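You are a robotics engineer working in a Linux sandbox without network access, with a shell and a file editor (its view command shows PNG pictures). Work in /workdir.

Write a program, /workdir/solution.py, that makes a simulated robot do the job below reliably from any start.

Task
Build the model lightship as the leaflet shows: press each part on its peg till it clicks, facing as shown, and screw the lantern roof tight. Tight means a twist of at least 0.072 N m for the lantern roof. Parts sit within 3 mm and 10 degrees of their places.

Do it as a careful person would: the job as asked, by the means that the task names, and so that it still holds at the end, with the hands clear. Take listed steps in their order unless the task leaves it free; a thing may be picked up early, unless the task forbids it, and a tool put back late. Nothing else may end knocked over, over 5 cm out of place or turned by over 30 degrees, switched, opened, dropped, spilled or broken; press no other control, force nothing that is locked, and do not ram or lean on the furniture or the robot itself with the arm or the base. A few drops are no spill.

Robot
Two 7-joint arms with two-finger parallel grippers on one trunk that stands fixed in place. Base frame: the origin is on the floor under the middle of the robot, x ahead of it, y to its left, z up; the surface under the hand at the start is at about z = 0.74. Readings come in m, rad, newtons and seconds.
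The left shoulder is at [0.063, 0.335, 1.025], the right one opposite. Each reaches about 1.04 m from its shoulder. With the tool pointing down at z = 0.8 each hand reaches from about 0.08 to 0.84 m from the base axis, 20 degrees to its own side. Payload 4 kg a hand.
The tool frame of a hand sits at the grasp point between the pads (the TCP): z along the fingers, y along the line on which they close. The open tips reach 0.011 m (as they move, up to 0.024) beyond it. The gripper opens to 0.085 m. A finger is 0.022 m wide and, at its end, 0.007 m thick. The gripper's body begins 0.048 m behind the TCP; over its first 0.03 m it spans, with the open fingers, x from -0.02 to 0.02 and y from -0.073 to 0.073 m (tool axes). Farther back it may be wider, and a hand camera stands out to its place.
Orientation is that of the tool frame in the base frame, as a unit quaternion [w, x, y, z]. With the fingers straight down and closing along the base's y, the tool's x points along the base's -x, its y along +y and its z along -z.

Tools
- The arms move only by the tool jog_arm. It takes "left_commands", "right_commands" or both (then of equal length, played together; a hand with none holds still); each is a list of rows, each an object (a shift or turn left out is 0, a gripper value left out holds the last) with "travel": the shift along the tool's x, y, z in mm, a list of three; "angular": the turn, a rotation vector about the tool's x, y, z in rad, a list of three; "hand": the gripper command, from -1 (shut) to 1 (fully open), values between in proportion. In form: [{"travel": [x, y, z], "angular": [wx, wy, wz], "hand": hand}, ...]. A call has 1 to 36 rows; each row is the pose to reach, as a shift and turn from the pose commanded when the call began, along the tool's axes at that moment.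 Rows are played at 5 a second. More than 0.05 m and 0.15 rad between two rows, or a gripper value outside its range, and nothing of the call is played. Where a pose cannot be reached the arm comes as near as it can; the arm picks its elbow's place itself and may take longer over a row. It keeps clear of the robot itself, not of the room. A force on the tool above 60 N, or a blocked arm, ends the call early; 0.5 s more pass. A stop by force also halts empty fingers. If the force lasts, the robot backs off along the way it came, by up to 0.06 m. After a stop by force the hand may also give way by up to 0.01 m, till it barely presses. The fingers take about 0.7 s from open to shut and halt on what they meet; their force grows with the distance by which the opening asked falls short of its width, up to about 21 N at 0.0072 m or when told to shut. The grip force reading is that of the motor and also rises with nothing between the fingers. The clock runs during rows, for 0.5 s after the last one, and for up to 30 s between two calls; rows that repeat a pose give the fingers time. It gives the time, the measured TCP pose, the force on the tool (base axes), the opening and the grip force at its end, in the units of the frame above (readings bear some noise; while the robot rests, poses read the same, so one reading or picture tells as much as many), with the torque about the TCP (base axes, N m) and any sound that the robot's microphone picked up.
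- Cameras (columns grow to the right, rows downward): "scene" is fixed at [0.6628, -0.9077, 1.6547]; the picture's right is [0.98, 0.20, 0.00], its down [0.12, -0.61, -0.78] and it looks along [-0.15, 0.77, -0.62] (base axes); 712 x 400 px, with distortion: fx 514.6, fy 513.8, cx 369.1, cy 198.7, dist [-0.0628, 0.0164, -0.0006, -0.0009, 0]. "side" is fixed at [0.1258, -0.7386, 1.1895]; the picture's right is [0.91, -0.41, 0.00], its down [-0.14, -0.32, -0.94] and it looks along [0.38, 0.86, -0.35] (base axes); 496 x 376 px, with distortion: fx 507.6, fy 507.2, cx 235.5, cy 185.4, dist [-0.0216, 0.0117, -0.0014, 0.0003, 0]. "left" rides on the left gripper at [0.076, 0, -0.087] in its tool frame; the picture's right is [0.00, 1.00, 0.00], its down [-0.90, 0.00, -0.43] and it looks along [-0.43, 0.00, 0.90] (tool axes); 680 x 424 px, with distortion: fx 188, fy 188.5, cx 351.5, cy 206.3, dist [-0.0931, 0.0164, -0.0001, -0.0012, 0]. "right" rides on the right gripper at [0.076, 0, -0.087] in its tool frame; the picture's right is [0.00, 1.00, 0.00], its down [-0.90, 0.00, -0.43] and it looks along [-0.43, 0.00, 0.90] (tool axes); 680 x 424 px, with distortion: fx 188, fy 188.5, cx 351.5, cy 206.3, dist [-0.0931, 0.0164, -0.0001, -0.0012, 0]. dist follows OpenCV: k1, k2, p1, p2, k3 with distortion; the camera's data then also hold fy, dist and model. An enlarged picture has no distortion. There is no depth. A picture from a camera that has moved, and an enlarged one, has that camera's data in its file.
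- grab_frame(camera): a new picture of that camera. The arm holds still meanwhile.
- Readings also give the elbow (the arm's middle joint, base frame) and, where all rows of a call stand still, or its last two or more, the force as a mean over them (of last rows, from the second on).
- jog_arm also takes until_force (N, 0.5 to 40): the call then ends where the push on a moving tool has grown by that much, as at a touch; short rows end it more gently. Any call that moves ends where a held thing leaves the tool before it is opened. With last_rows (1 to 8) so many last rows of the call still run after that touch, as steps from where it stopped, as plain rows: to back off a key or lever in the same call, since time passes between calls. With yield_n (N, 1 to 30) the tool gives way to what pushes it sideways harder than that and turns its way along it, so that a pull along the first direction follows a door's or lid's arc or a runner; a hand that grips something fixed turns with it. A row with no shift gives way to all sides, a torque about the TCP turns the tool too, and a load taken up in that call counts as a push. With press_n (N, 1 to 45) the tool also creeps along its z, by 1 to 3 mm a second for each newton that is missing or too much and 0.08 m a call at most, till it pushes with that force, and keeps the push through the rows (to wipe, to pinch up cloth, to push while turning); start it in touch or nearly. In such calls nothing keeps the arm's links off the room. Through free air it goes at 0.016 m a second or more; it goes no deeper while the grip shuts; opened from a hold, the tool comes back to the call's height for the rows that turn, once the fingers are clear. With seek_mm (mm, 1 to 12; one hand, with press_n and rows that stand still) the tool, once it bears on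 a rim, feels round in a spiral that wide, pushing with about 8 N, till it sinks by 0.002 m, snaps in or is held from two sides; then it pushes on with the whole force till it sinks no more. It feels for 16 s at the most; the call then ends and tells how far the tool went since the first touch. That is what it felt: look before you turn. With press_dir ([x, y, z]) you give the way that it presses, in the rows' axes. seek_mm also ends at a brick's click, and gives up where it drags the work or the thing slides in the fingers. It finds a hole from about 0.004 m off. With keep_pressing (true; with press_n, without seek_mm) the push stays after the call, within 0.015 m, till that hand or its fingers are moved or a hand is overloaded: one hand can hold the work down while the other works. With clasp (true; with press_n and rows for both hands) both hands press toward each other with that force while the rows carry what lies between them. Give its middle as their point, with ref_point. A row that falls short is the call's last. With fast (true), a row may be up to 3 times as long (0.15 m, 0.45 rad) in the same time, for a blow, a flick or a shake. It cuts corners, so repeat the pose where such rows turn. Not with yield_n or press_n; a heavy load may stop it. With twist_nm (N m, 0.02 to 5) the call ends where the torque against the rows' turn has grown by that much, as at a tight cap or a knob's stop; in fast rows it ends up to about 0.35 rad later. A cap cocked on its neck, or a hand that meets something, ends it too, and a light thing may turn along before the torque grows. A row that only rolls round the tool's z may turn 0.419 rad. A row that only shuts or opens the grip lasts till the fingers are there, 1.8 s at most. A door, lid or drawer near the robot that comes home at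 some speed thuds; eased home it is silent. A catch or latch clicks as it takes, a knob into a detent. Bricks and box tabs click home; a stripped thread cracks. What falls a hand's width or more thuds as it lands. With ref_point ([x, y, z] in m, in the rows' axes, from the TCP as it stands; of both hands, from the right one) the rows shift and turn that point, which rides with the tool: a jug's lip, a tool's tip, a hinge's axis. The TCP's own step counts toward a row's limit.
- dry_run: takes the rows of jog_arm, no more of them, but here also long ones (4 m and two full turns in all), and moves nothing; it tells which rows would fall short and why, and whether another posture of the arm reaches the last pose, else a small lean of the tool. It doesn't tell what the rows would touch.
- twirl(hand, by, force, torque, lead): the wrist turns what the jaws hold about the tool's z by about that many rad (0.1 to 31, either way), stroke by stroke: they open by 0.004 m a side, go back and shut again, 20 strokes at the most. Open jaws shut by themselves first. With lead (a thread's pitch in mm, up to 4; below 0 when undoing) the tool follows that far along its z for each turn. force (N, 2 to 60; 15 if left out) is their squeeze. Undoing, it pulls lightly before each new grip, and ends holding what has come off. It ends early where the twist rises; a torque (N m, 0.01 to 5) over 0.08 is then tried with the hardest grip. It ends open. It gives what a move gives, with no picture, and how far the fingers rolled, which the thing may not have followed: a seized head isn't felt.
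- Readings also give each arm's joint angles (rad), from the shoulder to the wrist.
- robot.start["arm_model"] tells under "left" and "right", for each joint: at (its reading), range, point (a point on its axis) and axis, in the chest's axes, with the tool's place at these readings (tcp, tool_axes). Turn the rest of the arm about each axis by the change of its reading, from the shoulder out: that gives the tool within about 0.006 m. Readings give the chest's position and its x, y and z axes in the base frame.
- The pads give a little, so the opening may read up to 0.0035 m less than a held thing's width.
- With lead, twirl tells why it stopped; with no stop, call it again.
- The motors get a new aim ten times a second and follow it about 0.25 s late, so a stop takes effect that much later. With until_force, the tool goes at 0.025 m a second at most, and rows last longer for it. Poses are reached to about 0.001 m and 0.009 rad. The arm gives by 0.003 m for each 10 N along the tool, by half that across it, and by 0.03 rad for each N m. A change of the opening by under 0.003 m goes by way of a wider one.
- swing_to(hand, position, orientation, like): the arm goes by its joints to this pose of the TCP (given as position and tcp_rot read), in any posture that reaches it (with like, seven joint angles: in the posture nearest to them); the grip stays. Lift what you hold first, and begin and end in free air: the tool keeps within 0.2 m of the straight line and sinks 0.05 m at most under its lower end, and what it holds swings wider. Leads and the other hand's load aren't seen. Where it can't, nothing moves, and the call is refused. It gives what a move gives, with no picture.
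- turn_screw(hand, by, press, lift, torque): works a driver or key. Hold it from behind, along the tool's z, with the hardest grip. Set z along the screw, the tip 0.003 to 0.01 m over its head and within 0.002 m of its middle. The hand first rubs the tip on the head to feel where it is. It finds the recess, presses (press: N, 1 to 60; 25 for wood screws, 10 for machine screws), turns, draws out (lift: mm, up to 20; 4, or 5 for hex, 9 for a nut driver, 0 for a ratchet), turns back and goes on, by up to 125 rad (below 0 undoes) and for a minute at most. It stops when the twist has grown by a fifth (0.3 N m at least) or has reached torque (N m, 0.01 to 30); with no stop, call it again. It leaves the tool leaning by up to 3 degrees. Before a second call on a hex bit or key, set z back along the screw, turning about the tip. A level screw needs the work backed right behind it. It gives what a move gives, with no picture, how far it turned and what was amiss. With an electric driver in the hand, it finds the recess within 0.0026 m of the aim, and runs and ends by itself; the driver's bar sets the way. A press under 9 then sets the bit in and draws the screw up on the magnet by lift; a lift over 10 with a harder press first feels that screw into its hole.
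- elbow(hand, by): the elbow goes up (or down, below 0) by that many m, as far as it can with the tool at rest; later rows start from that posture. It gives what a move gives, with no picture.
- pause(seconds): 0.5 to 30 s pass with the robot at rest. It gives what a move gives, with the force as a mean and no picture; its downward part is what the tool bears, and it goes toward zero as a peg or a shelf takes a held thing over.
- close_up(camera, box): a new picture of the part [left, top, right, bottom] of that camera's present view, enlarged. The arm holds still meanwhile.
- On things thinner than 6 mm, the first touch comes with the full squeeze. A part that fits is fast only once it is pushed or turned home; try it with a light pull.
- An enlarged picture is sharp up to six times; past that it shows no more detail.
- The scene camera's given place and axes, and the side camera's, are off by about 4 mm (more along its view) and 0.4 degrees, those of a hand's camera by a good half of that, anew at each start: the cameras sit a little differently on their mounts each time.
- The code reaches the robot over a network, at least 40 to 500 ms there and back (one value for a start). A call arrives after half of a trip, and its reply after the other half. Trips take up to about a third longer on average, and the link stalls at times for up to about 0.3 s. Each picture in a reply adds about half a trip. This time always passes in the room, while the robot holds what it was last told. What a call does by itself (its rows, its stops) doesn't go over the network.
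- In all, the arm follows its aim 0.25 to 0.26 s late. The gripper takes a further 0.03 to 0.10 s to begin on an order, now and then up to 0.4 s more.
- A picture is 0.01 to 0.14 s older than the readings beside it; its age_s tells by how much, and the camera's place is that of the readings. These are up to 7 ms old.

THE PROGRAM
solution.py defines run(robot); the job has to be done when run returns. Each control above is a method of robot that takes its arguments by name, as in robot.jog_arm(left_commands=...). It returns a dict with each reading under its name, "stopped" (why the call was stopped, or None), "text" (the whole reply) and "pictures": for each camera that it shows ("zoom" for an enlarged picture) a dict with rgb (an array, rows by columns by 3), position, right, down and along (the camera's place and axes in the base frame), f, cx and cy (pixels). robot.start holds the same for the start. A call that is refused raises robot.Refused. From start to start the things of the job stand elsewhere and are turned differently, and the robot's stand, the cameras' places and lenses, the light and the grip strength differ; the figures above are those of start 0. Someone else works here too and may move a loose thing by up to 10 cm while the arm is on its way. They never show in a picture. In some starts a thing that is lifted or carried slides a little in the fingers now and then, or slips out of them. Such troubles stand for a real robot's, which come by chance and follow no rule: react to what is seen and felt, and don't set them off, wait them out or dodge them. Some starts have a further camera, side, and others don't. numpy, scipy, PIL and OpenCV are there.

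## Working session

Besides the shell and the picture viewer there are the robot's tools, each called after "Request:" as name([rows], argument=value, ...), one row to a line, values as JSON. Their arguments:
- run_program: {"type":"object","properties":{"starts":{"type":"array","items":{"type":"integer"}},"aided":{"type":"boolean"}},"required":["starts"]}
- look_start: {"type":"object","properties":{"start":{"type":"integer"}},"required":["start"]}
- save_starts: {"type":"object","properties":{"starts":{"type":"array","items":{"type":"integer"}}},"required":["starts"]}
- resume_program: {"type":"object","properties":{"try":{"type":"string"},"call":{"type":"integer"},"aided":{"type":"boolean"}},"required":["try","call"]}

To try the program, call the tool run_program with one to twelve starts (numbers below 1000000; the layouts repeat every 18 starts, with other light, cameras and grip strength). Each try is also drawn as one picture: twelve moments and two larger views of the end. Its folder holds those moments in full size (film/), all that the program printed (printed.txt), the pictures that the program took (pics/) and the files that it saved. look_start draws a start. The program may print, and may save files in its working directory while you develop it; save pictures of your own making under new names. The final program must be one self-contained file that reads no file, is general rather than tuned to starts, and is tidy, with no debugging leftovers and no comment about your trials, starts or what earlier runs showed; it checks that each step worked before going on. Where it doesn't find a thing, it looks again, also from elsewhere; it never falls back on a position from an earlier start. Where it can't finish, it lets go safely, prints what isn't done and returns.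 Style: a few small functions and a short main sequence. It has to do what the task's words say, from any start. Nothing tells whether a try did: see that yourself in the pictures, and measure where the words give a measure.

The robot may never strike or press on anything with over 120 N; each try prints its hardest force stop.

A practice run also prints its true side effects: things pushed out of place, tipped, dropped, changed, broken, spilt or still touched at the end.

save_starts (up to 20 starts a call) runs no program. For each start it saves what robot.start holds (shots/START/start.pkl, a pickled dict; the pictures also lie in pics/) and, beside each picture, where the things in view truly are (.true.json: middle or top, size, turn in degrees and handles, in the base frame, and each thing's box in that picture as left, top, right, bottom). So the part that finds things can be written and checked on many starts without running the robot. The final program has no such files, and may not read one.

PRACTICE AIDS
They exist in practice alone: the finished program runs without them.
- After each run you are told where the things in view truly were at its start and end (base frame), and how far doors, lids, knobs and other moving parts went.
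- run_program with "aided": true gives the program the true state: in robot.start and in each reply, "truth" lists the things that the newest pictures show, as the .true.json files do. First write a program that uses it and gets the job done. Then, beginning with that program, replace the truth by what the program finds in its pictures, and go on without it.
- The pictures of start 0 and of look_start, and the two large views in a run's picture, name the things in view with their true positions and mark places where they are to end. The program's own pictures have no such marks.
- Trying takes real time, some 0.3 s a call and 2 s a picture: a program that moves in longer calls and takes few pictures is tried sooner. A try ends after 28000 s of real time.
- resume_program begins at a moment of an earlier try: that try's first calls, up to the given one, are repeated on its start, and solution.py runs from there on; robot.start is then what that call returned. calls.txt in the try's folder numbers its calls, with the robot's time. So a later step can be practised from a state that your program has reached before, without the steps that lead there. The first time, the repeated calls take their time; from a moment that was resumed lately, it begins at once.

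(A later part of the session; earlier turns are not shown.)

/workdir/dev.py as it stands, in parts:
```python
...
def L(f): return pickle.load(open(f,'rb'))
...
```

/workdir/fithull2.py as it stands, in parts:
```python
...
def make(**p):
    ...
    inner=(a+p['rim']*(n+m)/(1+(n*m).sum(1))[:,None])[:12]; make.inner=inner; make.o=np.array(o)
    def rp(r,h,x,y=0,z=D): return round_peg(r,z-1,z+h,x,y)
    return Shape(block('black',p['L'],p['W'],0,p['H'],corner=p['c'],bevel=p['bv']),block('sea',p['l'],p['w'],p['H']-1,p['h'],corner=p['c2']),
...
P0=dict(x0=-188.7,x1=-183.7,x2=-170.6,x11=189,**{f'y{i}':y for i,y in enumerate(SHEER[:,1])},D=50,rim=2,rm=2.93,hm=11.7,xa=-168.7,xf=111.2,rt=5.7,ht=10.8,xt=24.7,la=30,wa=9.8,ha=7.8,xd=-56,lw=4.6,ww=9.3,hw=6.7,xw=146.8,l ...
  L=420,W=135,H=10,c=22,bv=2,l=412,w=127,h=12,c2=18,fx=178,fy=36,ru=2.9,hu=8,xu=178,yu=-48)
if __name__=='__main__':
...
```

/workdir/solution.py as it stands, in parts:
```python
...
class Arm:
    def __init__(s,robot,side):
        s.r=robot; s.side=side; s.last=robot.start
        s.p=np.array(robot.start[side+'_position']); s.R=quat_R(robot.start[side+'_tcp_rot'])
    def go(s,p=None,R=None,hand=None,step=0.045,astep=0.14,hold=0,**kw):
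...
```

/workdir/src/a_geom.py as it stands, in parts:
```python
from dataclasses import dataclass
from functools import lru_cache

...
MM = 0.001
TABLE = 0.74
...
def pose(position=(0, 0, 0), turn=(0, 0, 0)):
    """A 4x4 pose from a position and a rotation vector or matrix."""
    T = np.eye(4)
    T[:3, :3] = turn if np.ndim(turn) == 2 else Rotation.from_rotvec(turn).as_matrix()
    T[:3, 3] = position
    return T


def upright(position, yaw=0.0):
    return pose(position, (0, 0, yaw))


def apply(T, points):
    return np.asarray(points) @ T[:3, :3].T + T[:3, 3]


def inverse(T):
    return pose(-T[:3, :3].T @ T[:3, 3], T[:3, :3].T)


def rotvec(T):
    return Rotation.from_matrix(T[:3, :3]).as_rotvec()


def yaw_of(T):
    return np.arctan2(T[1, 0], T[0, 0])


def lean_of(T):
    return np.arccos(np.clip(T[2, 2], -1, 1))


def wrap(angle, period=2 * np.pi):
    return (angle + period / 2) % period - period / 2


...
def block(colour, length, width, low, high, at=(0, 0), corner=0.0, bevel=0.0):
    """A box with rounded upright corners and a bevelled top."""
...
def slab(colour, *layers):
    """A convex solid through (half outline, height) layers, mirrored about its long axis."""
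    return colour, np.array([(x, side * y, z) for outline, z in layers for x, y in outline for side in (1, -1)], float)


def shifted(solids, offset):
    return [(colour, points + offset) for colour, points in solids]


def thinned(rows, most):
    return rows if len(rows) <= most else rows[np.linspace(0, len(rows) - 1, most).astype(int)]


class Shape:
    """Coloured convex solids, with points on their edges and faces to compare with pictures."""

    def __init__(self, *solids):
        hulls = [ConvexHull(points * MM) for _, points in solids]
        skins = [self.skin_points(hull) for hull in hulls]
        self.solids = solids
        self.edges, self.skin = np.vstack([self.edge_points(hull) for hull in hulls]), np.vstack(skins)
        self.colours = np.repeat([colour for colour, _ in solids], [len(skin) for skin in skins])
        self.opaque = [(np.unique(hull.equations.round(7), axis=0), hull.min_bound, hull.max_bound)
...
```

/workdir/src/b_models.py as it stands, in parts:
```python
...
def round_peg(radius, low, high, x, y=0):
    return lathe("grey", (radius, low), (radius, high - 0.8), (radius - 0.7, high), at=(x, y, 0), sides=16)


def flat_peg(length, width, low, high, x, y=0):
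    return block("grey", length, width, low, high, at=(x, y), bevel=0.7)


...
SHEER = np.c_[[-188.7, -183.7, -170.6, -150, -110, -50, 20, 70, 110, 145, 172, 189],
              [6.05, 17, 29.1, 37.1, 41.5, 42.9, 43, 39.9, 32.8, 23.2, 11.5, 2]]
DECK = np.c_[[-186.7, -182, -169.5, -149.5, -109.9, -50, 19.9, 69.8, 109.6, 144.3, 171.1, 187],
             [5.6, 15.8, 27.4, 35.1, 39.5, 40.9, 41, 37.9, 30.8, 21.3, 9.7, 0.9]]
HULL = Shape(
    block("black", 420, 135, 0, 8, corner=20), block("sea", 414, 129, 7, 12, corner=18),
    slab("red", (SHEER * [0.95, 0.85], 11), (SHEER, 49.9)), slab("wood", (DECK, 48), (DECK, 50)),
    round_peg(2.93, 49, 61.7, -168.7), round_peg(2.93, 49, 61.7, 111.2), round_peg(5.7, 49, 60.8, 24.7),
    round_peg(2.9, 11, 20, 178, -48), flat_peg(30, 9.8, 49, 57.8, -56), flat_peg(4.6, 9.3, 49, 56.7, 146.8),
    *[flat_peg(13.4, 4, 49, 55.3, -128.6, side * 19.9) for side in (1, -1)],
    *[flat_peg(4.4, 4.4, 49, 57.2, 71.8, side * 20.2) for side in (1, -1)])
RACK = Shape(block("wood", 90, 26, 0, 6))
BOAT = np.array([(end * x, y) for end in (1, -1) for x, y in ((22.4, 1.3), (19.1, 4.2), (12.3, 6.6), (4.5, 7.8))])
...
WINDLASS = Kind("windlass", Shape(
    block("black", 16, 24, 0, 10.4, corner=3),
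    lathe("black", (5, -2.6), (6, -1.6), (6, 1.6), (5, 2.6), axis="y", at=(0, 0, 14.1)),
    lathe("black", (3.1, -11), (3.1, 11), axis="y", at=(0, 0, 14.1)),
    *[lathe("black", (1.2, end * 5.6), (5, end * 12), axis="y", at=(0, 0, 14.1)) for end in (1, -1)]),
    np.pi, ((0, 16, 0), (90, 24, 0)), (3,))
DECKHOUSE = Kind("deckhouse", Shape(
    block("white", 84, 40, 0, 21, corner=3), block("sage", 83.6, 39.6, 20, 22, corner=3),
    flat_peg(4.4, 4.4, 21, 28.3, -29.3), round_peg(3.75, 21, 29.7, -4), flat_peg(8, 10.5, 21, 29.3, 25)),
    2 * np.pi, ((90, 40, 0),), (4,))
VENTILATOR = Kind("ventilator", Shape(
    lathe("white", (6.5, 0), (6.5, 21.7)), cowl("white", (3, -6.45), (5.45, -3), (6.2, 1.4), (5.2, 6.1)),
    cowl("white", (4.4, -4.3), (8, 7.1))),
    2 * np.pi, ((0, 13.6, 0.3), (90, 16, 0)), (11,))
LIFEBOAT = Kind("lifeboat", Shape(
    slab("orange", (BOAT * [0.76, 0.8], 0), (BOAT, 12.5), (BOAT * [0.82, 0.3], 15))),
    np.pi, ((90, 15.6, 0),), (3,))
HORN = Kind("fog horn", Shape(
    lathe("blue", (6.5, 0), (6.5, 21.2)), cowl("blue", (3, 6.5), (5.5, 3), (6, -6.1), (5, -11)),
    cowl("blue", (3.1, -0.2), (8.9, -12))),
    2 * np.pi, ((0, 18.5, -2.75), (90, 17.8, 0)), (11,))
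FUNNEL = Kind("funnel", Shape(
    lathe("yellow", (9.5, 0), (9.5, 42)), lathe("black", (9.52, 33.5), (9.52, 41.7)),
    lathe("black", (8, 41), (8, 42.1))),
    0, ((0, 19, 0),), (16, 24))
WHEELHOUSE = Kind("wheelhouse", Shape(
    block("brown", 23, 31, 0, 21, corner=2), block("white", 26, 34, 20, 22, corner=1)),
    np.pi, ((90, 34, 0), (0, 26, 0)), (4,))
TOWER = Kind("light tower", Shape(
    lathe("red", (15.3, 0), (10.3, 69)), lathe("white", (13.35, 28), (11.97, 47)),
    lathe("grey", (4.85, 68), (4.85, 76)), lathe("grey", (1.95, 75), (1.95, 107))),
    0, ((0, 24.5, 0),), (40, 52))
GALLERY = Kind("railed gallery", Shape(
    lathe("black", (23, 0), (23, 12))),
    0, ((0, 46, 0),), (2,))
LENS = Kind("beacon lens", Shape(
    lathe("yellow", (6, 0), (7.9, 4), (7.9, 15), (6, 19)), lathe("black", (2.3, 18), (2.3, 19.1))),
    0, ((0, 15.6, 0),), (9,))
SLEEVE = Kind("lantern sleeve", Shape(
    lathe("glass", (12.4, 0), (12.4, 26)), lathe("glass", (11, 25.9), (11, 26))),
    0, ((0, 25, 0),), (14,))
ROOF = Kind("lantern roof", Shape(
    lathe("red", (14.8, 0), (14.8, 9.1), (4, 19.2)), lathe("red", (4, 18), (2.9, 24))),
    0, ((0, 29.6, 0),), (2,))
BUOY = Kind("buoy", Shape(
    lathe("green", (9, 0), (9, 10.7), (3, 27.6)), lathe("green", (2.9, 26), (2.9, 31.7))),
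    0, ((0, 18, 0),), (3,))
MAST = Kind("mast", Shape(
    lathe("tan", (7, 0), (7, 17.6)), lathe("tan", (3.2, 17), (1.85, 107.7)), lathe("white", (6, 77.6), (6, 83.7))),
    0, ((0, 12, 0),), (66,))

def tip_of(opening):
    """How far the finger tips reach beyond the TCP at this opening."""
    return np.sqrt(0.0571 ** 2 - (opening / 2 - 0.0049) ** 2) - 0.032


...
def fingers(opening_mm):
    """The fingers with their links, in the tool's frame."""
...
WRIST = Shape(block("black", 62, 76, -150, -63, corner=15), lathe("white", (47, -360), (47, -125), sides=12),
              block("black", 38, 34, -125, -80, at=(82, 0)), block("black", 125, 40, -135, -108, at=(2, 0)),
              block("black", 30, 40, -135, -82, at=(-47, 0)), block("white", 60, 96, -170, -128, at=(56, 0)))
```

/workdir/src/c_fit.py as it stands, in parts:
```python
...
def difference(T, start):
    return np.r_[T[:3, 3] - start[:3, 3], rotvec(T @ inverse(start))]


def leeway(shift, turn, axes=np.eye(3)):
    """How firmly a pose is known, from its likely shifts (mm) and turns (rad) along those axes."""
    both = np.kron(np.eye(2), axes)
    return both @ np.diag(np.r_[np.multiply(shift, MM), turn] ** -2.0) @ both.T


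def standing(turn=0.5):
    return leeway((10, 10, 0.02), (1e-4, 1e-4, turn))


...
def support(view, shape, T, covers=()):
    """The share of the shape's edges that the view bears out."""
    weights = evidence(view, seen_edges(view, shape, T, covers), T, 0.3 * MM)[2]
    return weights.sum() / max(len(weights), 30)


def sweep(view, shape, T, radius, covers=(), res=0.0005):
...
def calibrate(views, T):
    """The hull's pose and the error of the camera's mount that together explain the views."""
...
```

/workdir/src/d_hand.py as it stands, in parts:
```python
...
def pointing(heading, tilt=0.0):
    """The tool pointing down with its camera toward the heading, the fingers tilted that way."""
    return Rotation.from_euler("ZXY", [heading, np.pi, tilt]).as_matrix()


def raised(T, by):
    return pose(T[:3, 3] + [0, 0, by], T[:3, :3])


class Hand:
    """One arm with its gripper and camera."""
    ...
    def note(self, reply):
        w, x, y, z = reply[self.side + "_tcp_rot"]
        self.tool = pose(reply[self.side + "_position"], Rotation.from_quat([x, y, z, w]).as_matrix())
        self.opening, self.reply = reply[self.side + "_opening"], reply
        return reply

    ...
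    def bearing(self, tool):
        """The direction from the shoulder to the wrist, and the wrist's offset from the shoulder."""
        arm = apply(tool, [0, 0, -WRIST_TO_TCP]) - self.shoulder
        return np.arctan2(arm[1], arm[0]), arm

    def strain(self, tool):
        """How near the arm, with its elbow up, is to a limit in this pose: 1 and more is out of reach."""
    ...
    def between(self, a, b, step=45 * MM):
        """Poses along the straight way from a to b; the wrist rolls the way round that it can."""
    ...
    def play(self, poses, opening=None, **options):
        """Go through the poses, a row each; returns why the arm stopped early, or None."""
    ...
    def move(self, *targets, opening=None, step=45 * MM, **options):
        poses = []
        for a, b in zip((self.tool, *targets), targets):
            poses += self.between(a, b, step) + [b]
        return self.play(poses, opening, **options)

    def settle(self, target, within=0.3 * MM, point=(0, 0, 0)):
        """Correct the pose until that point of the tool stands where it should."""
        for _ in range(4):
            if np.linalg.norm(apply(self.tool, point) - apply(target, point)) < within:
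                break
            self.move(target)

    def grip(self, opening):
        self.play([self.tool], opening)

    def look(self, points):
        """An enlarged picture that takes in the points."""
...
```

View /workdir/v/t.png

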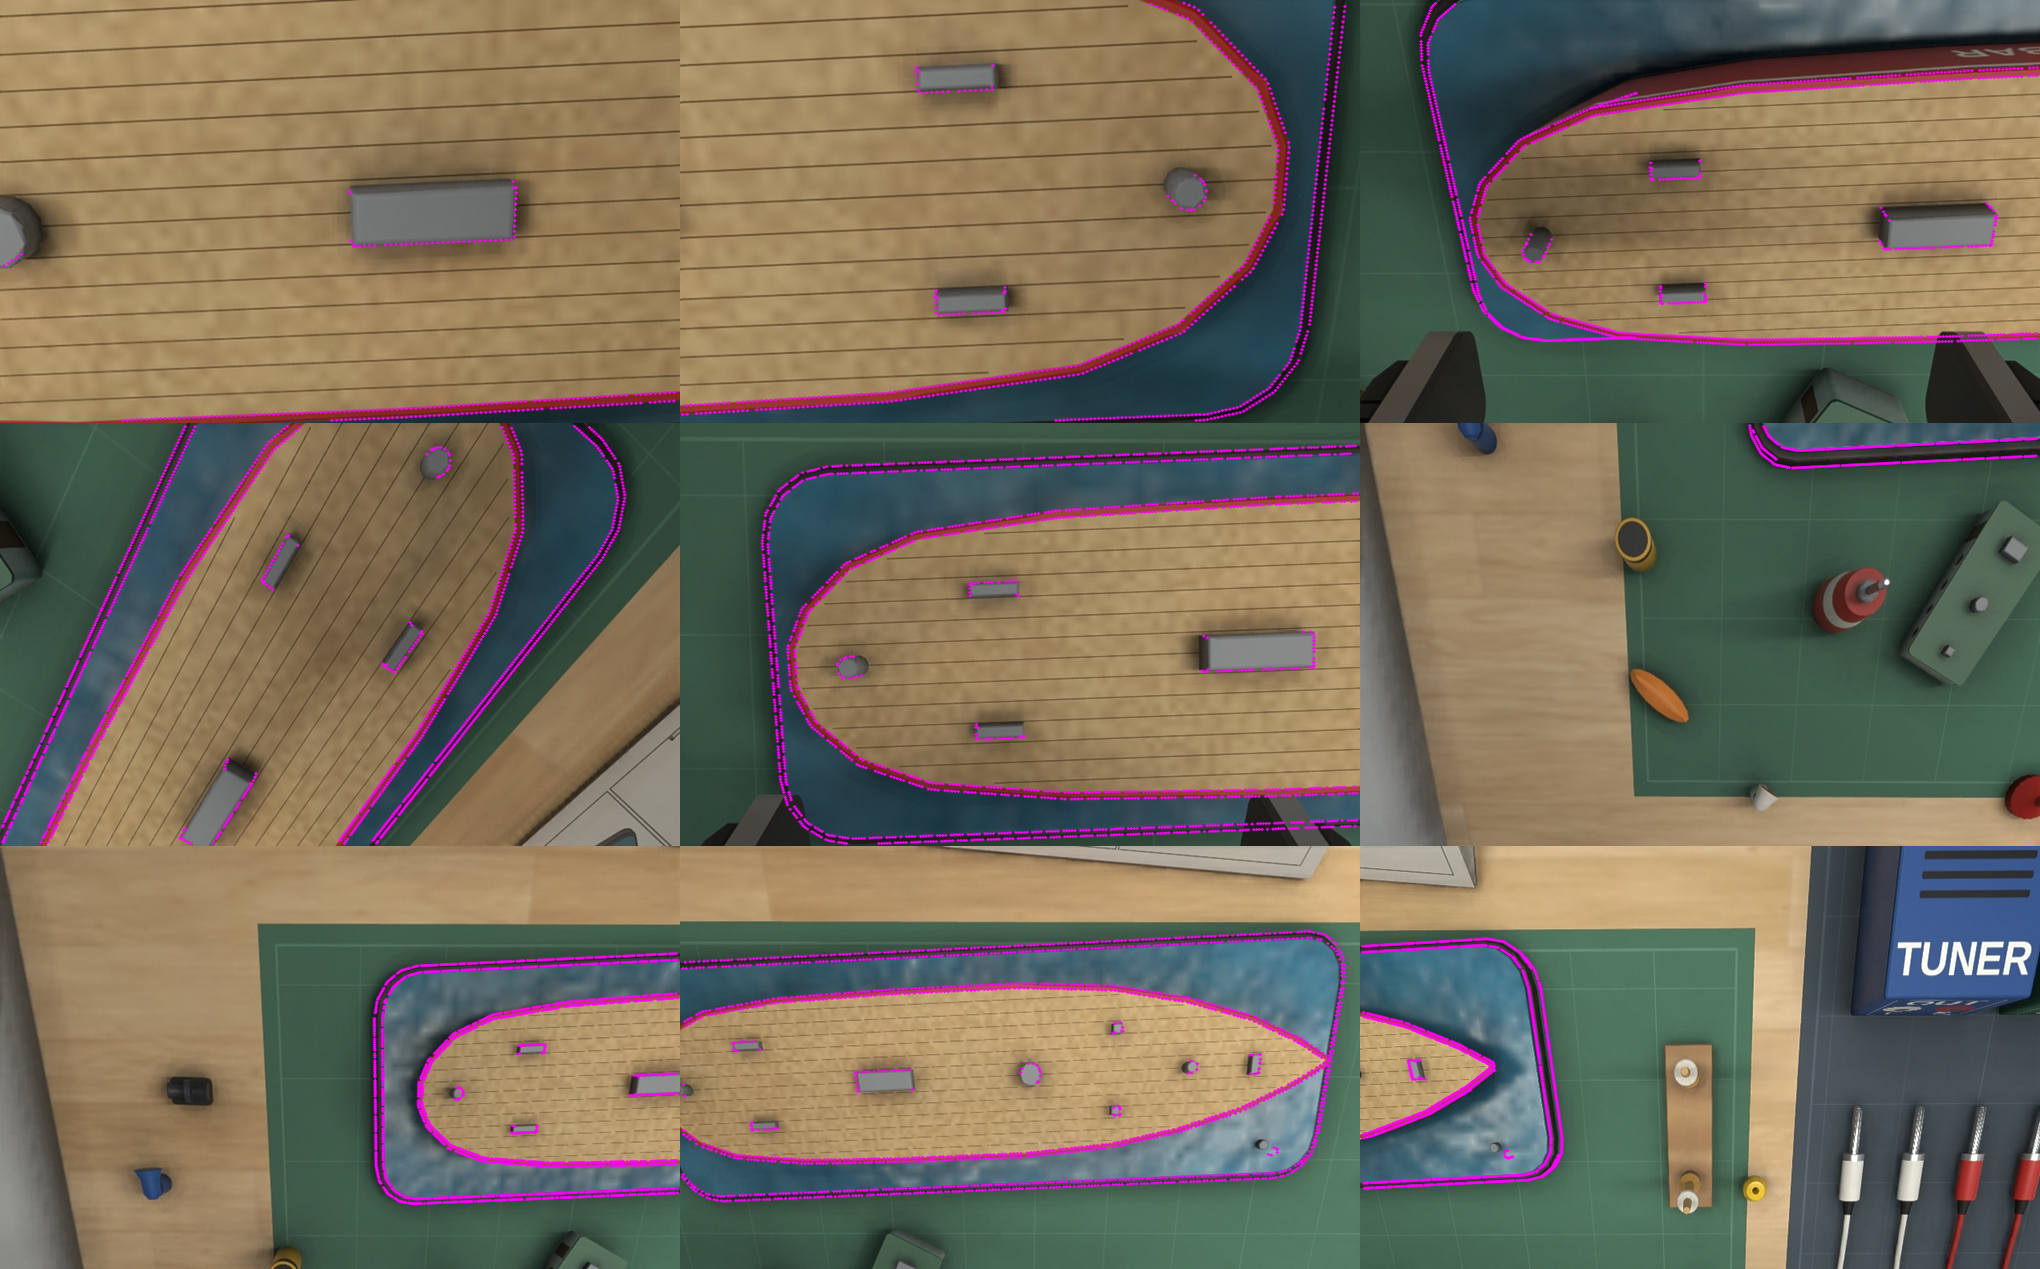

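```bash
cd /workdir; sed -i 's/return round_peg(r,z-1,z+h,x,y)/return round_peg(r,z,z+h,x,y)/; s/,D-1,D+/,D,D+/g; s/xu=178,yu=-48/xu=170,yu=-45/; s/L=420,W=135,H=10,c=22,bv=2,l=412,w=127,h=12,c2=18/L=420,W=135,H=11,c=24.6,bv=1.5,l=412.7,w=126.5,h=13.8,c2=22/' fithull2.py; python fithull2.py | tr -d '\n' | sed 's/np.float64//g'
python - <<'E'
s=open('src/b_models.py').read()
i=s.index('HULL = Shape('); j=s.index('RACK =')
s=s[:i]+'''HULL = Shape(
    block("black", 420.3, 134.4, 0, 10.5, corner=24.6, bevel=1.5), block("sea", 412.7, 126.3, 10, 13.8, corner=22),
    slab("red", (SHEER * [0.94, 0.84], 11), (SHEER, 49.9)), slab("wood", (DECK, 48), (DECK, 50)),
    round_peg(2.93, 50, 61.7, -168.7), round_peg(2.93, 50, 61.7, 111.2), round_peg(5.5, 50, 60.8, 24.5),
    round_peg(2.9, 13.8, 22, 170, -45), flat_peg(30, 9.8, 50, 57.8, -56), flat_peg(4.6, 9.3, 50, 56.7, 146.8),
    *[flat_peg(13.4, 4, 50, 55.3, -128.6, side * 19.9) for side in (1, -1)],
    *[flat_peg(4.4, 4.4, 50, 57.2, 71.8, side * 20.2) for side in (1, -1)])
'''+s[j:]
s=s.replace('''

def tip_of(''','''
# The leaflet's steps: a part, where its foot ends in the hull's frame, and how far the peg stands out there.
STEPS = [
    (WINDLASS, (146.8, 0, 50), 6.7), (DECKHOUSE, (-56, 0, 50), 7.8),
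    (VENTILATOR, (71.8, 20.2, 50), 7.2), (VENTILATOR, (71.8, -20.2, 50), 7.2),
    (LIFEBOAT, (-128.6, 19.9, 50), 5.3), (LIFEBOAT, (-128.6, -19.9, 50), 5.3),
    (HORN, (-85.3, 0, 72), 6.3), (FUNNEL, (-60, 0, 72), 7.7), (WHEELHOUSE, (-31, 0, 72), 7.3),
    (TOWER, (24.5, 0, 50), 10.8), (GALLERY, (24.5, 0, 119), 38), (LENS, (24.5, 0, 126), 31),
    (SLEEVE, (24.5, 0, 122), 35), (ROOF, (24.5, 0, 146), 11),
    (BUOY, (170, -45, 13.8), 8.2), (MAST, (-168.7, 0, 50), 11.7), (MAST, (111.2, 0, 50), 11.7)]


def tip_of(''')
open('src/b_models.py','w').write(s)
E
cat > src/e_scene.py <<'E'


# ---------------------------------------------------------------- what stands where

@dataclass(eq=False)
class Thing:
    shape: Shape
    pose: np.ndarray
    kind: Kind = None

    def box(self, margin):
        """The corners of a box round it."""
        corners = np.stack(np.meshgrid(*zip(self.shape.low - margin, self.shape.high + margin)), -1).reshape(-1, 3)
        return apply(self.pose, corners)


class Scene:
    """The ship as built so far, the loose parts, and all else that is in the way."""

    def __init__(self, hull):
        self.ship, self.parts = Thing(HULL, hull), []
        self.clutter, self.wall = np.zeros((0, 3)), 1.0

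    def obstacles(self, but=None):
        things = [thing for thing in [self.ship] + self.parts if thing is not but]
        points = np.vstack([self.clutter] + [apply(thing.pose, thing.shape.skin[:, :3]) for thing in things])
        return points[np.unique((points / (3 * MM)).round() @ [1e6, 1e3, 1], return_index=True)[1]]

    def covers(self, but=None):
        return [(thing.shape, thing.pose) for thing in [self.ship] + self.parts if thing is not but]

    def build(self, part, place):
        self.parts.remove(part)
        self.ship.shape = Shape(*self.ship.shape.solids, *shifted(part.shape.solids, place))
E
cat > src/f_plan.py <<'E'


# ---------------------------------------------------------------- choosing grips and ways

SAFE_HEIGHT = TABLE + 0.125


@dataclass(eq=False)
class Grasp:
    """A way to hold a part: the tool's pose in the part's frame."""
    hand: Hand
    tool: np.ndarray
    width: float
    opening: float
    cost: float


def grasps(kind, hands, tilts):
    for hand, (rank, (closing, width, middle)), side, height, tilt, spare in product(
            hands, enumerate(kind.grips), (90, -90) if kind.period else (90,), kind.heights, tilts, (14, 7)):
        turn = pointing(np.radians(closing + side), tilt)
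        tip = turn @ [8 * np.sin(tilt), 0, 5] + middle * upright((0, 0, 0), np.radians(closing))[:3, 0]
        tip[2] = height + 11 * abs(np.sin(tilt))
        cost = 3 * rank + 12 * abs(tilt) + 0.1 * (height - kind.heights[0]) + 0.2 * (14 - spare)
        yield Grasp(hand, pose(tip * MM - turn[:, 2] * tip_of(width * MM), turn), width * MM, (width + spare) * MM, cost)


def alike(kind, T):
    """The poses in which the part stands just as it does at T."""
    return [T @ pose(turn=(0, 0, yaw)) for yaw in np.arange(0, 6.28, kind.period or np.pi / 12)]


def room(tool, opening, points):
    """How far the hand, in this pose, keeps from the points."""
    local = apply(inverse(tool), points)
    local = local[(np.abs(local[:, :2]) < 0.13).all(1) & (local[:, 2] < 0.05)]
    return min(fingers(round(opening / MM)).gap(local), WRIST.gap(local))


def best_stance(grasp, poses, points, rise):
    """Of the part's poses, the one at which this grasp is easiest, and its cost."""
    strains = [max(grasp.hand.strain(raised(T @ grasp.tool, z)) for z in (0, rise)) for T in poses]
    points = points[(points[:, 2] > poses[0][2, 3] + MM) & (np.abs(points[:, :2] - poses[0][:2, 3]) < 0.35).all(1)]
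    best = np.inf, None
    for i in np.argsort(strains):
        tool = poses[i] @ grasp.tool
        cost = 3 * strains[i] ** 8 + 0.3 * abs(wrap(yaw_of(tool) - grasp.hand.bearing(tool)[0]))
        if strains[i] < 1 and cost < best[0]:
            gap = min(room(raised(tool, z), grasp.opening, points) for z in (0, 15 * MM, 40 * MM))
            cost += max(0, 9 - gap / MM) ** 2 * 0.2 if gap > MM else np.inf
            best = min(best, (cost, poses[i]), key=itemgetter(0))
    return best


def plan_move(hands, kind, start, goals, points):
    """The cheapest grasp for taking a part from its start to one of the goals: cost, grasp, start and goal."""
    best = np.inf, None, None, None
    for grasp in sorted(grasps(kind, hands, np.radians(range(-40, 41, 8))), key=attrgetter("cost")):
        if grasp.cost >= best[0]:
            break
        pick = best_stance(grasp, alike(kind, start), points, 0.07)
        if grasp.cost + pick[0] < best[0]:
            place = best_stance(grasp, goals, points, 0.05)
            best = min(best, (grasp.cost + pick[0] + place[0], grasp, pick[1], place[1]), key=itemgetter(0))
    return best


def travel(hand, target, points, load=np.zeros((0, 3)), opening=None):
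    """Go to the target over everything that is in the way, with the load (points in the tool's frame)."""
    body = np.vstack([fingers(round(hand.opening / MM)).corners, load])
    heading = hand.bearing(target)[0]
    inside = pose([0.42, (hand.tool[1, 3] + target[1, 3]) / 2, 0], pointing(heading))
    for stops, height in product(([], [inside]), SAFE_HEIGHT + np.arange(0, 0.15, 0.02)):
        way = [raised(T, max(0, height - apply(T, body)[:, 2].min())) for T in [hand.tool, *stops, target]]
        poses = [T for a, b in zip(way, way[1:]) for T in hand.between(a, b, 20 * MM)]
        tall = points[points[:, 2] > height - 12 * MM]
        if all(hand.strain(T) < 1.03 and room(T, hand.opening, tall) > 8 * MM
               and not (np.linalg.norm(tall[:, None] - thinned(apply(T, body), 40), axis=2) < 14 * MM).any()
               for T in poses[:-1]):
            break
    else:
        print("no clear way")
    return hand.move(*way, target, opening=opening)
E
sed -i 's/^from functools import lru_cache/from functools import lru_cache\nfrom itertools import product\nfrom operator import attrgetter, itemgetter/' src/a_geom.py
cat > exp1.py <<'E'

import pickle, time, traceback
LOG=[]
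def keep(tag,hand,view,**kw):
    LOG.append(dict(tag=tag,side=hand.side,pic=dict(rgb=view.rgb,position=view.given[:3,3],right=view.given[:3,0],down=view.given[:3,1],along=view.given[:3,2],f=view.f,cx=view.centre[0],cy=view.centre[1]),mount=hand.mount,tool=hand.tool,opening=hand.opening,t=hand.reply['t'],truth=hand.reply.get('truth'),**kw))
    return view
def mm(x): return np.round(np.asarray(x)*1e3,1).tolist()
def park(hand):
    s=1 if hand.side=='left' else -1
    return pose([0.36,0.33 if s>0 else -0.40,1.10],pointing(0))
NAMES={'ship funnel':'funnel'}
def run(robot):
    t0=time.time()
    try: main(robot)
    except Exception: traceback.print_exc(); print(traceback.format_exc())
    pickle.dump(LOG,open('log.pkl','wb')); print('real',time.time()-t0)
def main(robot):
    kinds={k.name:k for k,_,_ in STEPS}
    truth=robot.start['truth']
    hands=[Hand(robot,'left'),Hand(robot,'right')]
    scene=Scene(upright([*truth[0]['centre'][:2],TABLE],np.radians(truth[0]['yaw'])))
    for t in truth[1:]+[dict(name='buoy',centre=[0.4098,-0.1968],yaw=0,foot_top_z=[.74]),dict(name='mast',centre=[0.555,-0.19],yaw=0,foot_top_z=[.746])]:
        k=kinds[NAMES.get(t['name'],t['name'])]
        scene.parts.append(Thing(k.shape,upright([*t['centre'][:2],t['foot_top_z'][0]],np.radians(t['yaw'])),k))
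    u,w=np.meshgrid(np.linspace(0,1,60),np.linspace(0,1,40))
    scene.clutter=np.r_[np.stack([.687-.032*u+.15*w,.355-.427*u-.01*w,.74+.265*w],-1).reshape(-1,3),np.stack([.2+.7*u,.53+0*u,.74+.4*w],-1).reshape(-1,3),np.stack([.57+.08*u,-.285+0*u,.74+.07*w],-1).reshape(-1,3)]
    for h in hands[::-1]:
        s=1 if h.side=='left' else -1
        h.note(robot.swing_to(hand=h.side,position=park(h)[:3,3].tolist(),orientation=[0,1,0,0],like=[0.4 if s>0 else 0.1,0.2,0.4 if s>0 else 0,1.6,0,1.35,0]))
        print(h.reply[h.side+'_joint angles'],h.reply[h.side+'_elbow'])
    for h in hands:
        views=[]; s=1 if h.side=='left' else -1
        for x,hd in ((-140,0),(-140,1.4),(-100,-1.4),(-20,0),(60,0),(130,0),(150,-1.2*s)):
            P=apply(scene.ship.pose,np.array([x*s,0,50])*MM)
            T=pose(P+[0,0,.10]-pointing(hd)@[.05,0,0],pointing(hd))
            if h.strain(T)>1: print('skip',x,hd); continue
            travel(h,T,scene.obstacles())
            views.append(keep('cal',h,h.look(P+np.array([[.06,.06,0],[-.06,.06,0],[.06,-.06,0],[-.06,-.06,0]])@pose(turn=(0,0,hd))[:3,:3].T)))
        scene.ship.pose,h.mount=calibrate(views,scene.ship.pose)
        print(h.side,mm(scene.ship.pose[:3,3]),np.degrees(yaw_of(scene.ship.pose)),mm(h.mount[:3,3]),mm(rotvec(h.mount)),h.reply['t'])
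        travel(h,park(h),scene.obstacles())
    active=None
    for n,(kind,place,peg) in enumerate(STEPS):
        seat=scene.ship.pose@pose(np.array(place)*MM)
        t1=time.time()
        plans=[(plan_move(hands,kind,p.pose,alike(kind,seat),scene.obstacles(p)),p) for p in scene.parts if p.kind is kind]
        (cost,g,start,goal),part=min(plans,key=lambda x:x[0][0])
        if g is None: print('==',kind.name,'no plan'); continue
        h=g.hand; spin=inverse(seat)@goal
        print('==',n,kind.name,h.side,'cost',round(cost,1),'tilt',round(np.degrees(np.pi-lean_of(g.tool))),'w',mm(g.width),mm(g.opening),'head',round(np.degrees(yaw_of(start@g.tool))),round(np.degrees(yaw_of(goal@g.tool))),'plan s',round(time.time()-t1,1),'t',h.reply['t'])
        if active is not None and active is not h: travel(active,park(active),scene.obstacles())
        active=h; part.pose=start; pts=scene.obstacles(part)
        travel(h,raised(start@g.tool,0.05+max(0,kind.shape.high[2]-kind.heights[0]*MM-.03)),scene.obstacles(),opening=g.opening)
        v=keep('pre',h,h.look(part.box(12*MM)),kind=kind.name,pose=part.pose)
        cov=[h.fingers()]
        part.pose=fit([v],kind.shape,sweep(v,kind.shape,part.pose,4*MM,cov),standing(0.3 if kind.period else 1e-4),cov)
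        LOG[-1]['fit']=part.pose
        print(' seen',mm(part.pose[:3,3]-start[:3,3]),round(np.degrees(wrap(yaw_of(part.pose)-yaw_of(start))),1),'sup',round(support(v,kind.shape,part.pose,cov),2),'open',mm(h.opening),'elbow',h.reply[h.side+'_elbow'])
        T=part.pose@g.tool
        h.move(raised(T,0.02),T,step=15*MM); e=difference(T,h.tool); h.settle(T)
        print(' arrive',mm(e),'->',mm(difference(T,h.tool)[:3]),h.reply[h.side+'_wrist_force'])
        h.grip(0)
        print(' grip',mm(h.opening),h.reply[h.side+'_finger_force'],h.reply[h.side+'_wrist_force'],mm(difference(T,h.tool)[:3]))
        v=keep('grip',h,h.look(part.box(4*MM)),kind=kind.name,pose=part.pose); cov=[h.fingers()]
        p2=fit([v],kind.shape,part.pose,standing(0.1 if kind.period else 1e-4),cov); LOG[-1]['fit']=p2
        print(' in grip',mm((inverse(h.tool)@p2)[:3,3]),'planned',mm(inverse(g.tool)[:3,3]),round(np.degrees(wrap(yaw_of(p2)-yaw_of(part.pose))),1),'sup',round(support(v,kind.shape,p2,cov),2))
        held=inverse(h.tool)@p2
        h.move(raised(h.tool,0.02),step=10*MM)
        hover=raised(goal,(peg+25)*MM)@inverse(held)
        travel(h,hover,pts,apply(held,kind.shape.corners))
        part.pose=h.tool@held
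        v=keep('hover',h,h.look(np.vstack([part.box(4*MM),Thing(kind.shape,goal).box(15*MM)[::2]])),kind=kind.name,pose=part.pose,ship=scene.ship.pose,n=n); cov=[h.fingers()]
        p3=fit([v],kind.shape,part.pose,leeway((1,.3,.05),(.005,.005,.03 if kind.period else 1e-4),h.tool[:3,:3]),cov)
        ship=fit([v],scene.ship.shape,scene.ship.pose,leeway((2,2,.05),(1e-4,1e-4,.002)),cov+[(kind.shape,p3)])
        LOG[-1].update(fit=p3,shipfit=ship)
        print(' hover part',mm(h.tool[:3,:3].T@(p3[:3,3]-part.pose[:3,3])),round(np.degrees(wrap(yaw_of(p3)-yaw_of(part.pose))),1),'sup',round(support(v,kind.shape,p3,cov),2),'seat',mm(apply(ship,np.array(place)*MM)-goal[:3,3]),'sup',round(support(v,scene.ship.shape,ship,cov+[(kind.shape,p3)]),2),'open',mm(h.opening))
        held=inverse(h.tool)@p3; scene.ship.pose=ship
        goal=ship@pose(np.array(place)*MM)@spin
        T=raised(goal,(peg+2)*MM)@inverse(held)
        h.move(T,step=15*MM); e=difference(T,h.tool); h.settle(T,0.25*MM,held[:3,3])
        def rel(): return mm((h.tool@held)[:3,3]-goal[:3,3])
        def say(w): print(' ',w,'rel',rel(),'F',h.reply[h.side+'_wrist_force'],'M',h.reply[h.side+'_moment'],'open',mm(h.opening),'t',h.reply['t'],'stopped:',h.reply['stopped'],'|',{k:v for k,v in h.reply.items() if not k.startswith(('left','right','chest')) and k not in('t','text','stopped','truth','pictures')})
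        print(' arrive',mm(e)); say('above')
        h.move(raised(T,-(peg+5)*MM),step=2*MM,until_force=3); say('touch')
        if n==0: print(h.reply['text'])
        down=(h.tool[:3,:3].T@[0,0,-1]).tolist()
        if kind is ROOF:
            h.play([h.tool]*5,press_n=4); say('press')
            keep('on',h,h.look(Thing(kind.shape,goal).box(10*MM)),kind=kind.name,pose=h.tool@held)
            for k in range(4):
                h.note(robot.twirl(hand=h.side,by=2*np.pi,force=15,torque=0.1,lead=1.5)); say('twirl'); print(h.reply['text'][:300])
                keep('twirl',h,h.look(Thing(kind.shape,goal).box(10*MM)),kind=kind.name,pose=h.tool@held)
                if h.reply['stopped']: break
        else:
            h.play([h.tool]*3,press_n=15,seek_mm=3,press_dir=down); say('seek')
            if n==0: print(h.reply['text'])
            h.play([h.tool]*6,press_n=25,press_dir=down); say('press')
            keep('on',h,h.look(Thing(kind.shape,goal).box(10*MM)),kind=kind.name,pose=h.tool@held)
            h.move(raised(h.tool,3*MM),step=MM,until_force=4); say('pull')
        h.grip(g.width+8*MM)
        h.move(raised(h.tool,0.05+max(0,kind.shape.high[2]-kind.heights[0]*MM-.03)),step=15*MM)
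        v=keep('after',h,h.look(Thing(kind.shape,goal).box(12*MM)),kind=kind.name,pose=goal)
        p4=fit([v],kind.shape,goal,leeway((2,2,.05),(1e-4,1e-4,.2 if kind.period else 1e-4)),[h.fingers()]); LOG[-1]['fit']=p4
        print(' after',mm(p4[:3,3]-goal[:3,3]),round(support(v,kind.shape,p4,[h.fingers()]),2))
        scene.build(part,place)
        pickle.dump(LOG,open('log.pkl','wb'))
    travel(active,park(active),scene.obstacles())
E
cat > fake.py <<'E'
"""kinematic stand-in to catch plain errors"""
from dev import *
class Fake:
    class Refused(Exception): pass
    def __init__(s,n):
        s.start=L(f'shots/{n}/start.pkl'); s.start['truth']=json.load(open(f'shots/{n}/pics/000_scene.true.json'))['things']
        s.T={k:Hand(s,k).tool for k in('left','right')}; s.cam=Hand(s,'left').camera; s.o={k:.085 for k in s.T}; s.t=0; s.calls=0
    def rep(s):
        r=dict(s.start); r['t']=round(s.t,1); s.calls+=1
        for k,T in s.T.items():
            q=Rotation.from_matrix(T[:3,:3]).as_quat(); r[k+'_position']=T[:3,3].tolist(); r[k+'_tcp_rot']=[q[3],*q[:3]]; r[k+'_opening']=s.o[k]
        return r
    def jog_arm(s,left_commands=None,right_commands=None,**kw):
        for k,rows in(('left',left_commands),('right',right_commands)):
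            if rows:
                assert len(rows)<=36; T0=s.T[k]
                for r in rows:
                    T=T0@pose(np.array(r['travel'])*MM,r['angular']); d=difference(T,s.T[k]); assert np.linalg.norm(d[:3])<.05 and np.linalg.norm(d[3:])<.15,d
                    s.T[k]=T
                    if 'hand' in r: s.o[k]=max((r['hand']+1)/2*.085,.012)
                s.t+=len(rows)*.2+.7
        return s.rep()
    def swing_to(s,hand,position,orientation,like=None):
        s.T[hand]=pose(position,Rotation.from_quat([*orientation[1:],orientation[0]]).as_matrix()); s.t+=7; return s.rep()
    def twirl(s,**k): return s.rep()
    def close_up(s,camera,box):
        r=s.rep(); C=s.T[camera]@s.cam; k=680/(box[2]-box[0])
        r['pictures']={'zoom':dict(rgb=np.full((423,680,3),100,'u1'),position=C[:3,3],right=C[:3,0],down=C[:3,1],along=C[:3,2],f=188*k,cx=(351.5-box[0])*k,cy=(206.3-box[1])*k)}
        return r
E
cat src/*.py exp1.py > solution.py; mkdir -p tmp; cd tmp; PYTHONPATH=.. python -c "
import os; os.chdir('..')
from fake import *
import solution
r=Fake(0); os.chdir('tmp'); solution.run(r); print(r.calls,r.t)" | grep -v '^  \|^ [ia]' | cut -c1-200 | grep -v "^left_\|^right_\|^chest"
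```

```text
{'x0': -188.7, 'x1': -183.7, 'x2': -170.6, 'x11': 189, 'y0': (6.05), 'y1': (17.0), 'y2': (29.1), 'y3': (37.1), 'y4': (41.5), 'y5': (42.9), 'y6': (43.0), 'y7': (39.9), 'y8': (32.8), 'y9': (23.2), 'y10': (11.5), 'y11': (2.0), 'D': 50, 'rim': 2, 'rm': 2.93, 'hm': 11.7, 'xa': -168.7, 'xf': 111.2, 'rt': 5.61, 'ht': 10.37, 'xt': 24.42, 'la': 30, 'wa': 9.8, 'ha': 7.8, 'xd': -56, 'lw': 4.6, 'ww': 9.3, 'hw': 6.7, 'xw': 146.8, 'lb': 13.4, 'wb': 4, 'hb': 5.3, 'xb': -128.6, 'yb': 19.9, 'lv': 4.4, 'hv': 7.2, 'xv': 71.8, 'yv': 20.2, 'L': 420.66, 'W': 134.1, 'H': 10.7, 'c': 24.68, 'bv': 2.21, 'l': 412.74, 'w': 126.22, 'h': 13.84, 'c2': 22.0, 'fx': 178.26, 'fy': 36.08, 'ru': 2.76, 'hu': 7.32, 'xu': 170.75, 'yu': -44.59}    pose [554.766 109.666 739.652] -87.82 support [0.69, 0.78, 0.83, 0.69, 0.87, 0.72, 0.8, 0.8, 0.82, 0.81, 0.85, 0.83, 0.73, 0.83, 0.77, 0.81, 0.56]Traceback (most recent call last):
  File "<string>", line 3, in <module>
    from fake import *
  File "/workdir/fake.py", line 2, in <module>
    from dev import *
  File "/workdir/dev.py", line 3, in <module>
    for f in sorted(glob.glob('/workdir/src/*.py')): exec(compile(open(f).read(),f,'exec'))
                                                     ~~~~^^^^^^^^^^^^^^^^^^^^^^^^^^^^^^^^^^
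  File "/workdir/src/a_geom.py", line 6, in <module>
    import cv2
ModuleNotFoundError: No module named 'cv2'
```

```bash
cd /workdir; sed -i 's/round_peg(2.9, 13.8, 22, 170, -45)/round_peg(2.8, 13.8, 21.2, 170.7, -44.6)/; s/(BUOY, (170, -45, 13.8), 8.2)/(BUOY, (170.7, -44.6, 13.8), 7.4)/' src/b_models.py; cat src/*.py exp1.py > solution.py; cat > runfake.py <<'E'
from fake import *
import solution
r=Fake(int(sys.argv[1])); os.chdir('tmp'); solution.run(r); print(r.calls,r.t)
E
python runfake.py 0 | grep -v '^  [a-z]\|^ [iahsg]' | cut -c1-200 | grep -v "^left_\|^right_\|^chest"
```

```text
[0.679, 0.307, -0.105, 1.48, 0.033, 1.354, 2.356] [0.164, -0.2562, 1.4289]
[0.529, 0.393, 1.105, 1.644, -0.36, 1.328, -2.508] [0.2072, 0.2535, 1.409]
left [554.0, 110.0, 740.0] -87.99998386366684 [-0.0, 0.0, 0.0] [-0.0, -0.0, -0.0] 38.4
skip 130 0
skip 150 1.2
right [554.0, 110.0, 740.0] -87.99992728650142 [-0.0, 0.0, 0.0] [-0.0, -0.0, -0.0] 61.9
== 0 windlass left cost 0.9 tilt 0 w 16.0 30.0 head -92 2 plan s 0.1 t 42.1
t: 0.0
t: 0.0
== 1 deckhouse left cost 0.6 tilt 0 w 40.0 54.0 head -28 -88 plan s 0.1 t 90.6
== 2 ventilator left cost 0.4 tilt 0 w 13.6 27.6 head -88 2 plan s 0.1 t 113.0
== 3 ventilator right cost 1.0 tilt 0 w 13.6 27.6 head 57 2 plan s 0.0 t 66.4
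== 4 lifeboat left cost 0.7 tilt 0 w 15.6 29.6 head -108 -88 plan s 0.2 t 139.9
== 5 lifeboat left cost 1.7 tilt 0 w 15.6 29.6 head 50 -88 plan s 0.1 t 193.1
== 6 fog horn left cost 4.8 tilt 8 w 18.5 32.5 head -87 2 plan s 0.3 t 221.1
== 7 funnel left cost 0.5 tilt 0 w 19.0 33.0 head 11 -88 plan s 0.1 t 244.1
== 8 wheelhouse left cost 0.4 tilt 0 w 34.0 48.0 head -42 -88 plan s 0.1 t 267.3
== 9 light tower left cost 0.1 tilt 0 w 24.5 38.5 head -12 -28 plan s 0.1 t 289.5
== 10 railed gallery right cost 1.7 tilt 0 w 46.0 60.0 head -59 47 plan s 0.3 t 169.3
== 11 beacon lens right cost 4.7 tilt 0 w 15.6 29.6 head 81 47 plan s 1.5 t 344.7
== 12 lantern sleeve left cost 1.4 tilt 0 w 25.0 39.0 head -36 -28 plan s 0.3 t 316.4
== 13 lantern roof left cost 0.7 tilt 0 w 29.6 43.6 head -38 -28 plan s 0.1 t 399.9
t: 0.0
t: 0.0
t: 0.0
t: 0.0
== 14 buoy right cost 0.3 tilt 0 w 18.0 32.0 head 30 32 plan s 0.2 t 374.2
== 15 mast left cost 1.4 tilt 0 w 12.0 26.0 head -45 -13 plan s 0.4 t 422.4
== 16 mast right cost 0.1 tilt 0 w 12.0 26.0 head 15 32 plan s 0.1 t 448.3
real 22.126559734344482
338 502.8999999999996
```

Request:
run_program(starts=[0], aided=true)

```text
start 0: the program ran to its end; ended at 18 s after 4 calls; force stops 0; side effects: none; picture: runs/008_start0/film.png
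truly, at the start (base frame, m): lightship hull middle [0.554, 0.11, 0.771], turned -88.0 degrees; railed gallery middle [0.716, -0.142, 0.746], turned -119.0 degrees; beacon lens middle [0.488, -0.234, 0.749], turned -159.0 degrees; lantern sleeve middle [0.403, 0.023, 0.753], turned -96.0 degrees; deckhouse middle [0.414, 0.181, 0.755], turned -28.0 degrees; windlass middle [0.548, 0.436, 0.75], turned -2.0 degrees; lifeboat middle [0.332, -0.018, 0.747], turned 72.0 degrees; lifeboat middle [0.361, 0.369, 0.747], turned 50.0 degrees; ventilator middle [0.298, 0.302, 0.757], turned -33.0 degrees; ventilator middle [0.381, -0.02, 0.757], turned -178.0 degrees; wheelhouse middle [0.394, -0.075, 0.751], turned -42.0 degrees; ship funnel middle [0.438, 0.379, 0.761], turned -124.0 degrees; fog horn middle [0.494, 0.464, 0.757], turned -177.0 degrees; light tower middle [0.412, 0.26, 0.793], turned -27.0 degrees; lantern roof middle [0.297, 0.114, 0.752], turned 37.0 degrees; mast middle [0.493, -0.19, 0.8], turned -90.0 degrees
truly, at the end (base frame, m): lightship hull middle [0.554, 0.11, 0.771], turned -88.0 degrees; railed gallery middle [0.716, -0.142, 0.746], turned -119.0 degrees; beacon lens middle [0.488, -0.234, 0.749], turned -159.0 degrees; lantern sleeve middle [0.403, 0.023, 0.753], turned -96.0 degrees; deckhouse middle [0.414, 0.181, 0.755], turned -28.0 degrees; windlass middle [0.548, 0.436, 0.75], turned -2.0 degrees; lifeboat middle [0.332, -0.018, 0.747], turned 72.0 degrees; lifeboat middle [0.361, 0.369, 0.747], turned 50.0 degrees; ventilator middle [0.298, 0.302, 0.757], turned -33.0 degrees; ventilator middle [0.381, -0.02, 0.757], turned -178.0 degrees; wheelhouse middle [0.394, -0.075, 0.751], turned -42.0 degrees; ship funnel middle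 [0.438, 0.379, 0.761], turned -124.0 degrees; fog horn middle [0.494, 0.464, 0.757], turned -177.0 degrees; light tower middle [0.412, 0.26, 0.793], turned -27.0 degrees; lantern roof middle [0.297, 0.114, 0.752], turned 37.0 degrees; mast middle [0.493, -0.19, 0.8], turned -90.0 degrees
[0.133, -0.021, 0.363, 1.705, 0.005, 1.456, 0.234] [0.0518, -0.3367, 1.445]
[0.213, -0.035, 0.206, 1.719, 0.01, 1.459, -0.01] [0.0479, 0.338, 1.4446]
Traceback (most recent call last):
  File "solution.py", line 680, in run
    try: main(robot)
         ~~~~^^^^^^^
  File "solution.py", line 704, in main
    views.append(keep('cal',h,h.look(P+np.array([[.06,.06,0],[-.06,.06,0],[.06,-.06,0],[-.06,-.06,0]])@pose(turn=(0,0,hd))[:3,:3].T)))
                              ~~~~~~^^^^^^^^^^^^^^^^^^^^^^^^^^^^^^^^^^^^^^^^^^^^^^^^^^^^^^^^^^^^^^^^^^^^^^^^^^^^^^^^^^^^^^^^^^^^^^^^
  File "solution.py", line 549, in look
    return View(self.note(self.robot.close_up(camera=self.side, box=box))["pictures"]["zoom"], self.mount)
                ~~~~~~~~~^^^^^^^^^^^^^^^^^^^^^^^^^^^^^^^^^^^^^^^^^^^^^^^^
  File "solution.py", line 476, in note
    w, x, y, z = reply[self.side + "_tcp_rot"]
                 ~~~~~^^^^^^^^^^^^^^^^^^^^^^^^
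KeyError: 'left_tcp_rot'
Traceback (most recent call last):
  File "solution.py", line 680, in run
    try: main(robot)
         ~~~~^^^^^^^
  File "solution.py", line 704, in main
    views.append(keep('cal',h,h.look(P+np.array([[.06,.06,0],[-.06,.06,0],[.06,-.06,0],[-.06,-.06,0]])@pose(turn=(0,0,hd))[:3,:3].T)))
                              ~~~~~~^^^^^^^^^^^^^^^^^^^^^^^^^^^^^^^^^^^^^^^^^^^^^^^^^^^^^^^^^^^^^^^^^^^^^^^^^^^^^^^^^^^^^^^^^^^^^^^^
  File "solution.py", line 549, in look
    return View(self.note(self.robot.close_up(camera=self.side, box=box))["pictures"]["zoom"], self.mount)
                ~~~~~~~~~^^^^^^^^^^^^^^^^^^^^^^^^^^^^^^^^^^^^^^^^^^^^^^^^
  File "solution.py", line 476, in note
    w, x, y, z = reply[self.side + "_tcp_rot"]
                 ~~~~~^^^^^^^^^^^^^^^^^^^^^^^^
KeyError: 'left_tcp_rot'

real 13.659418821334839
```

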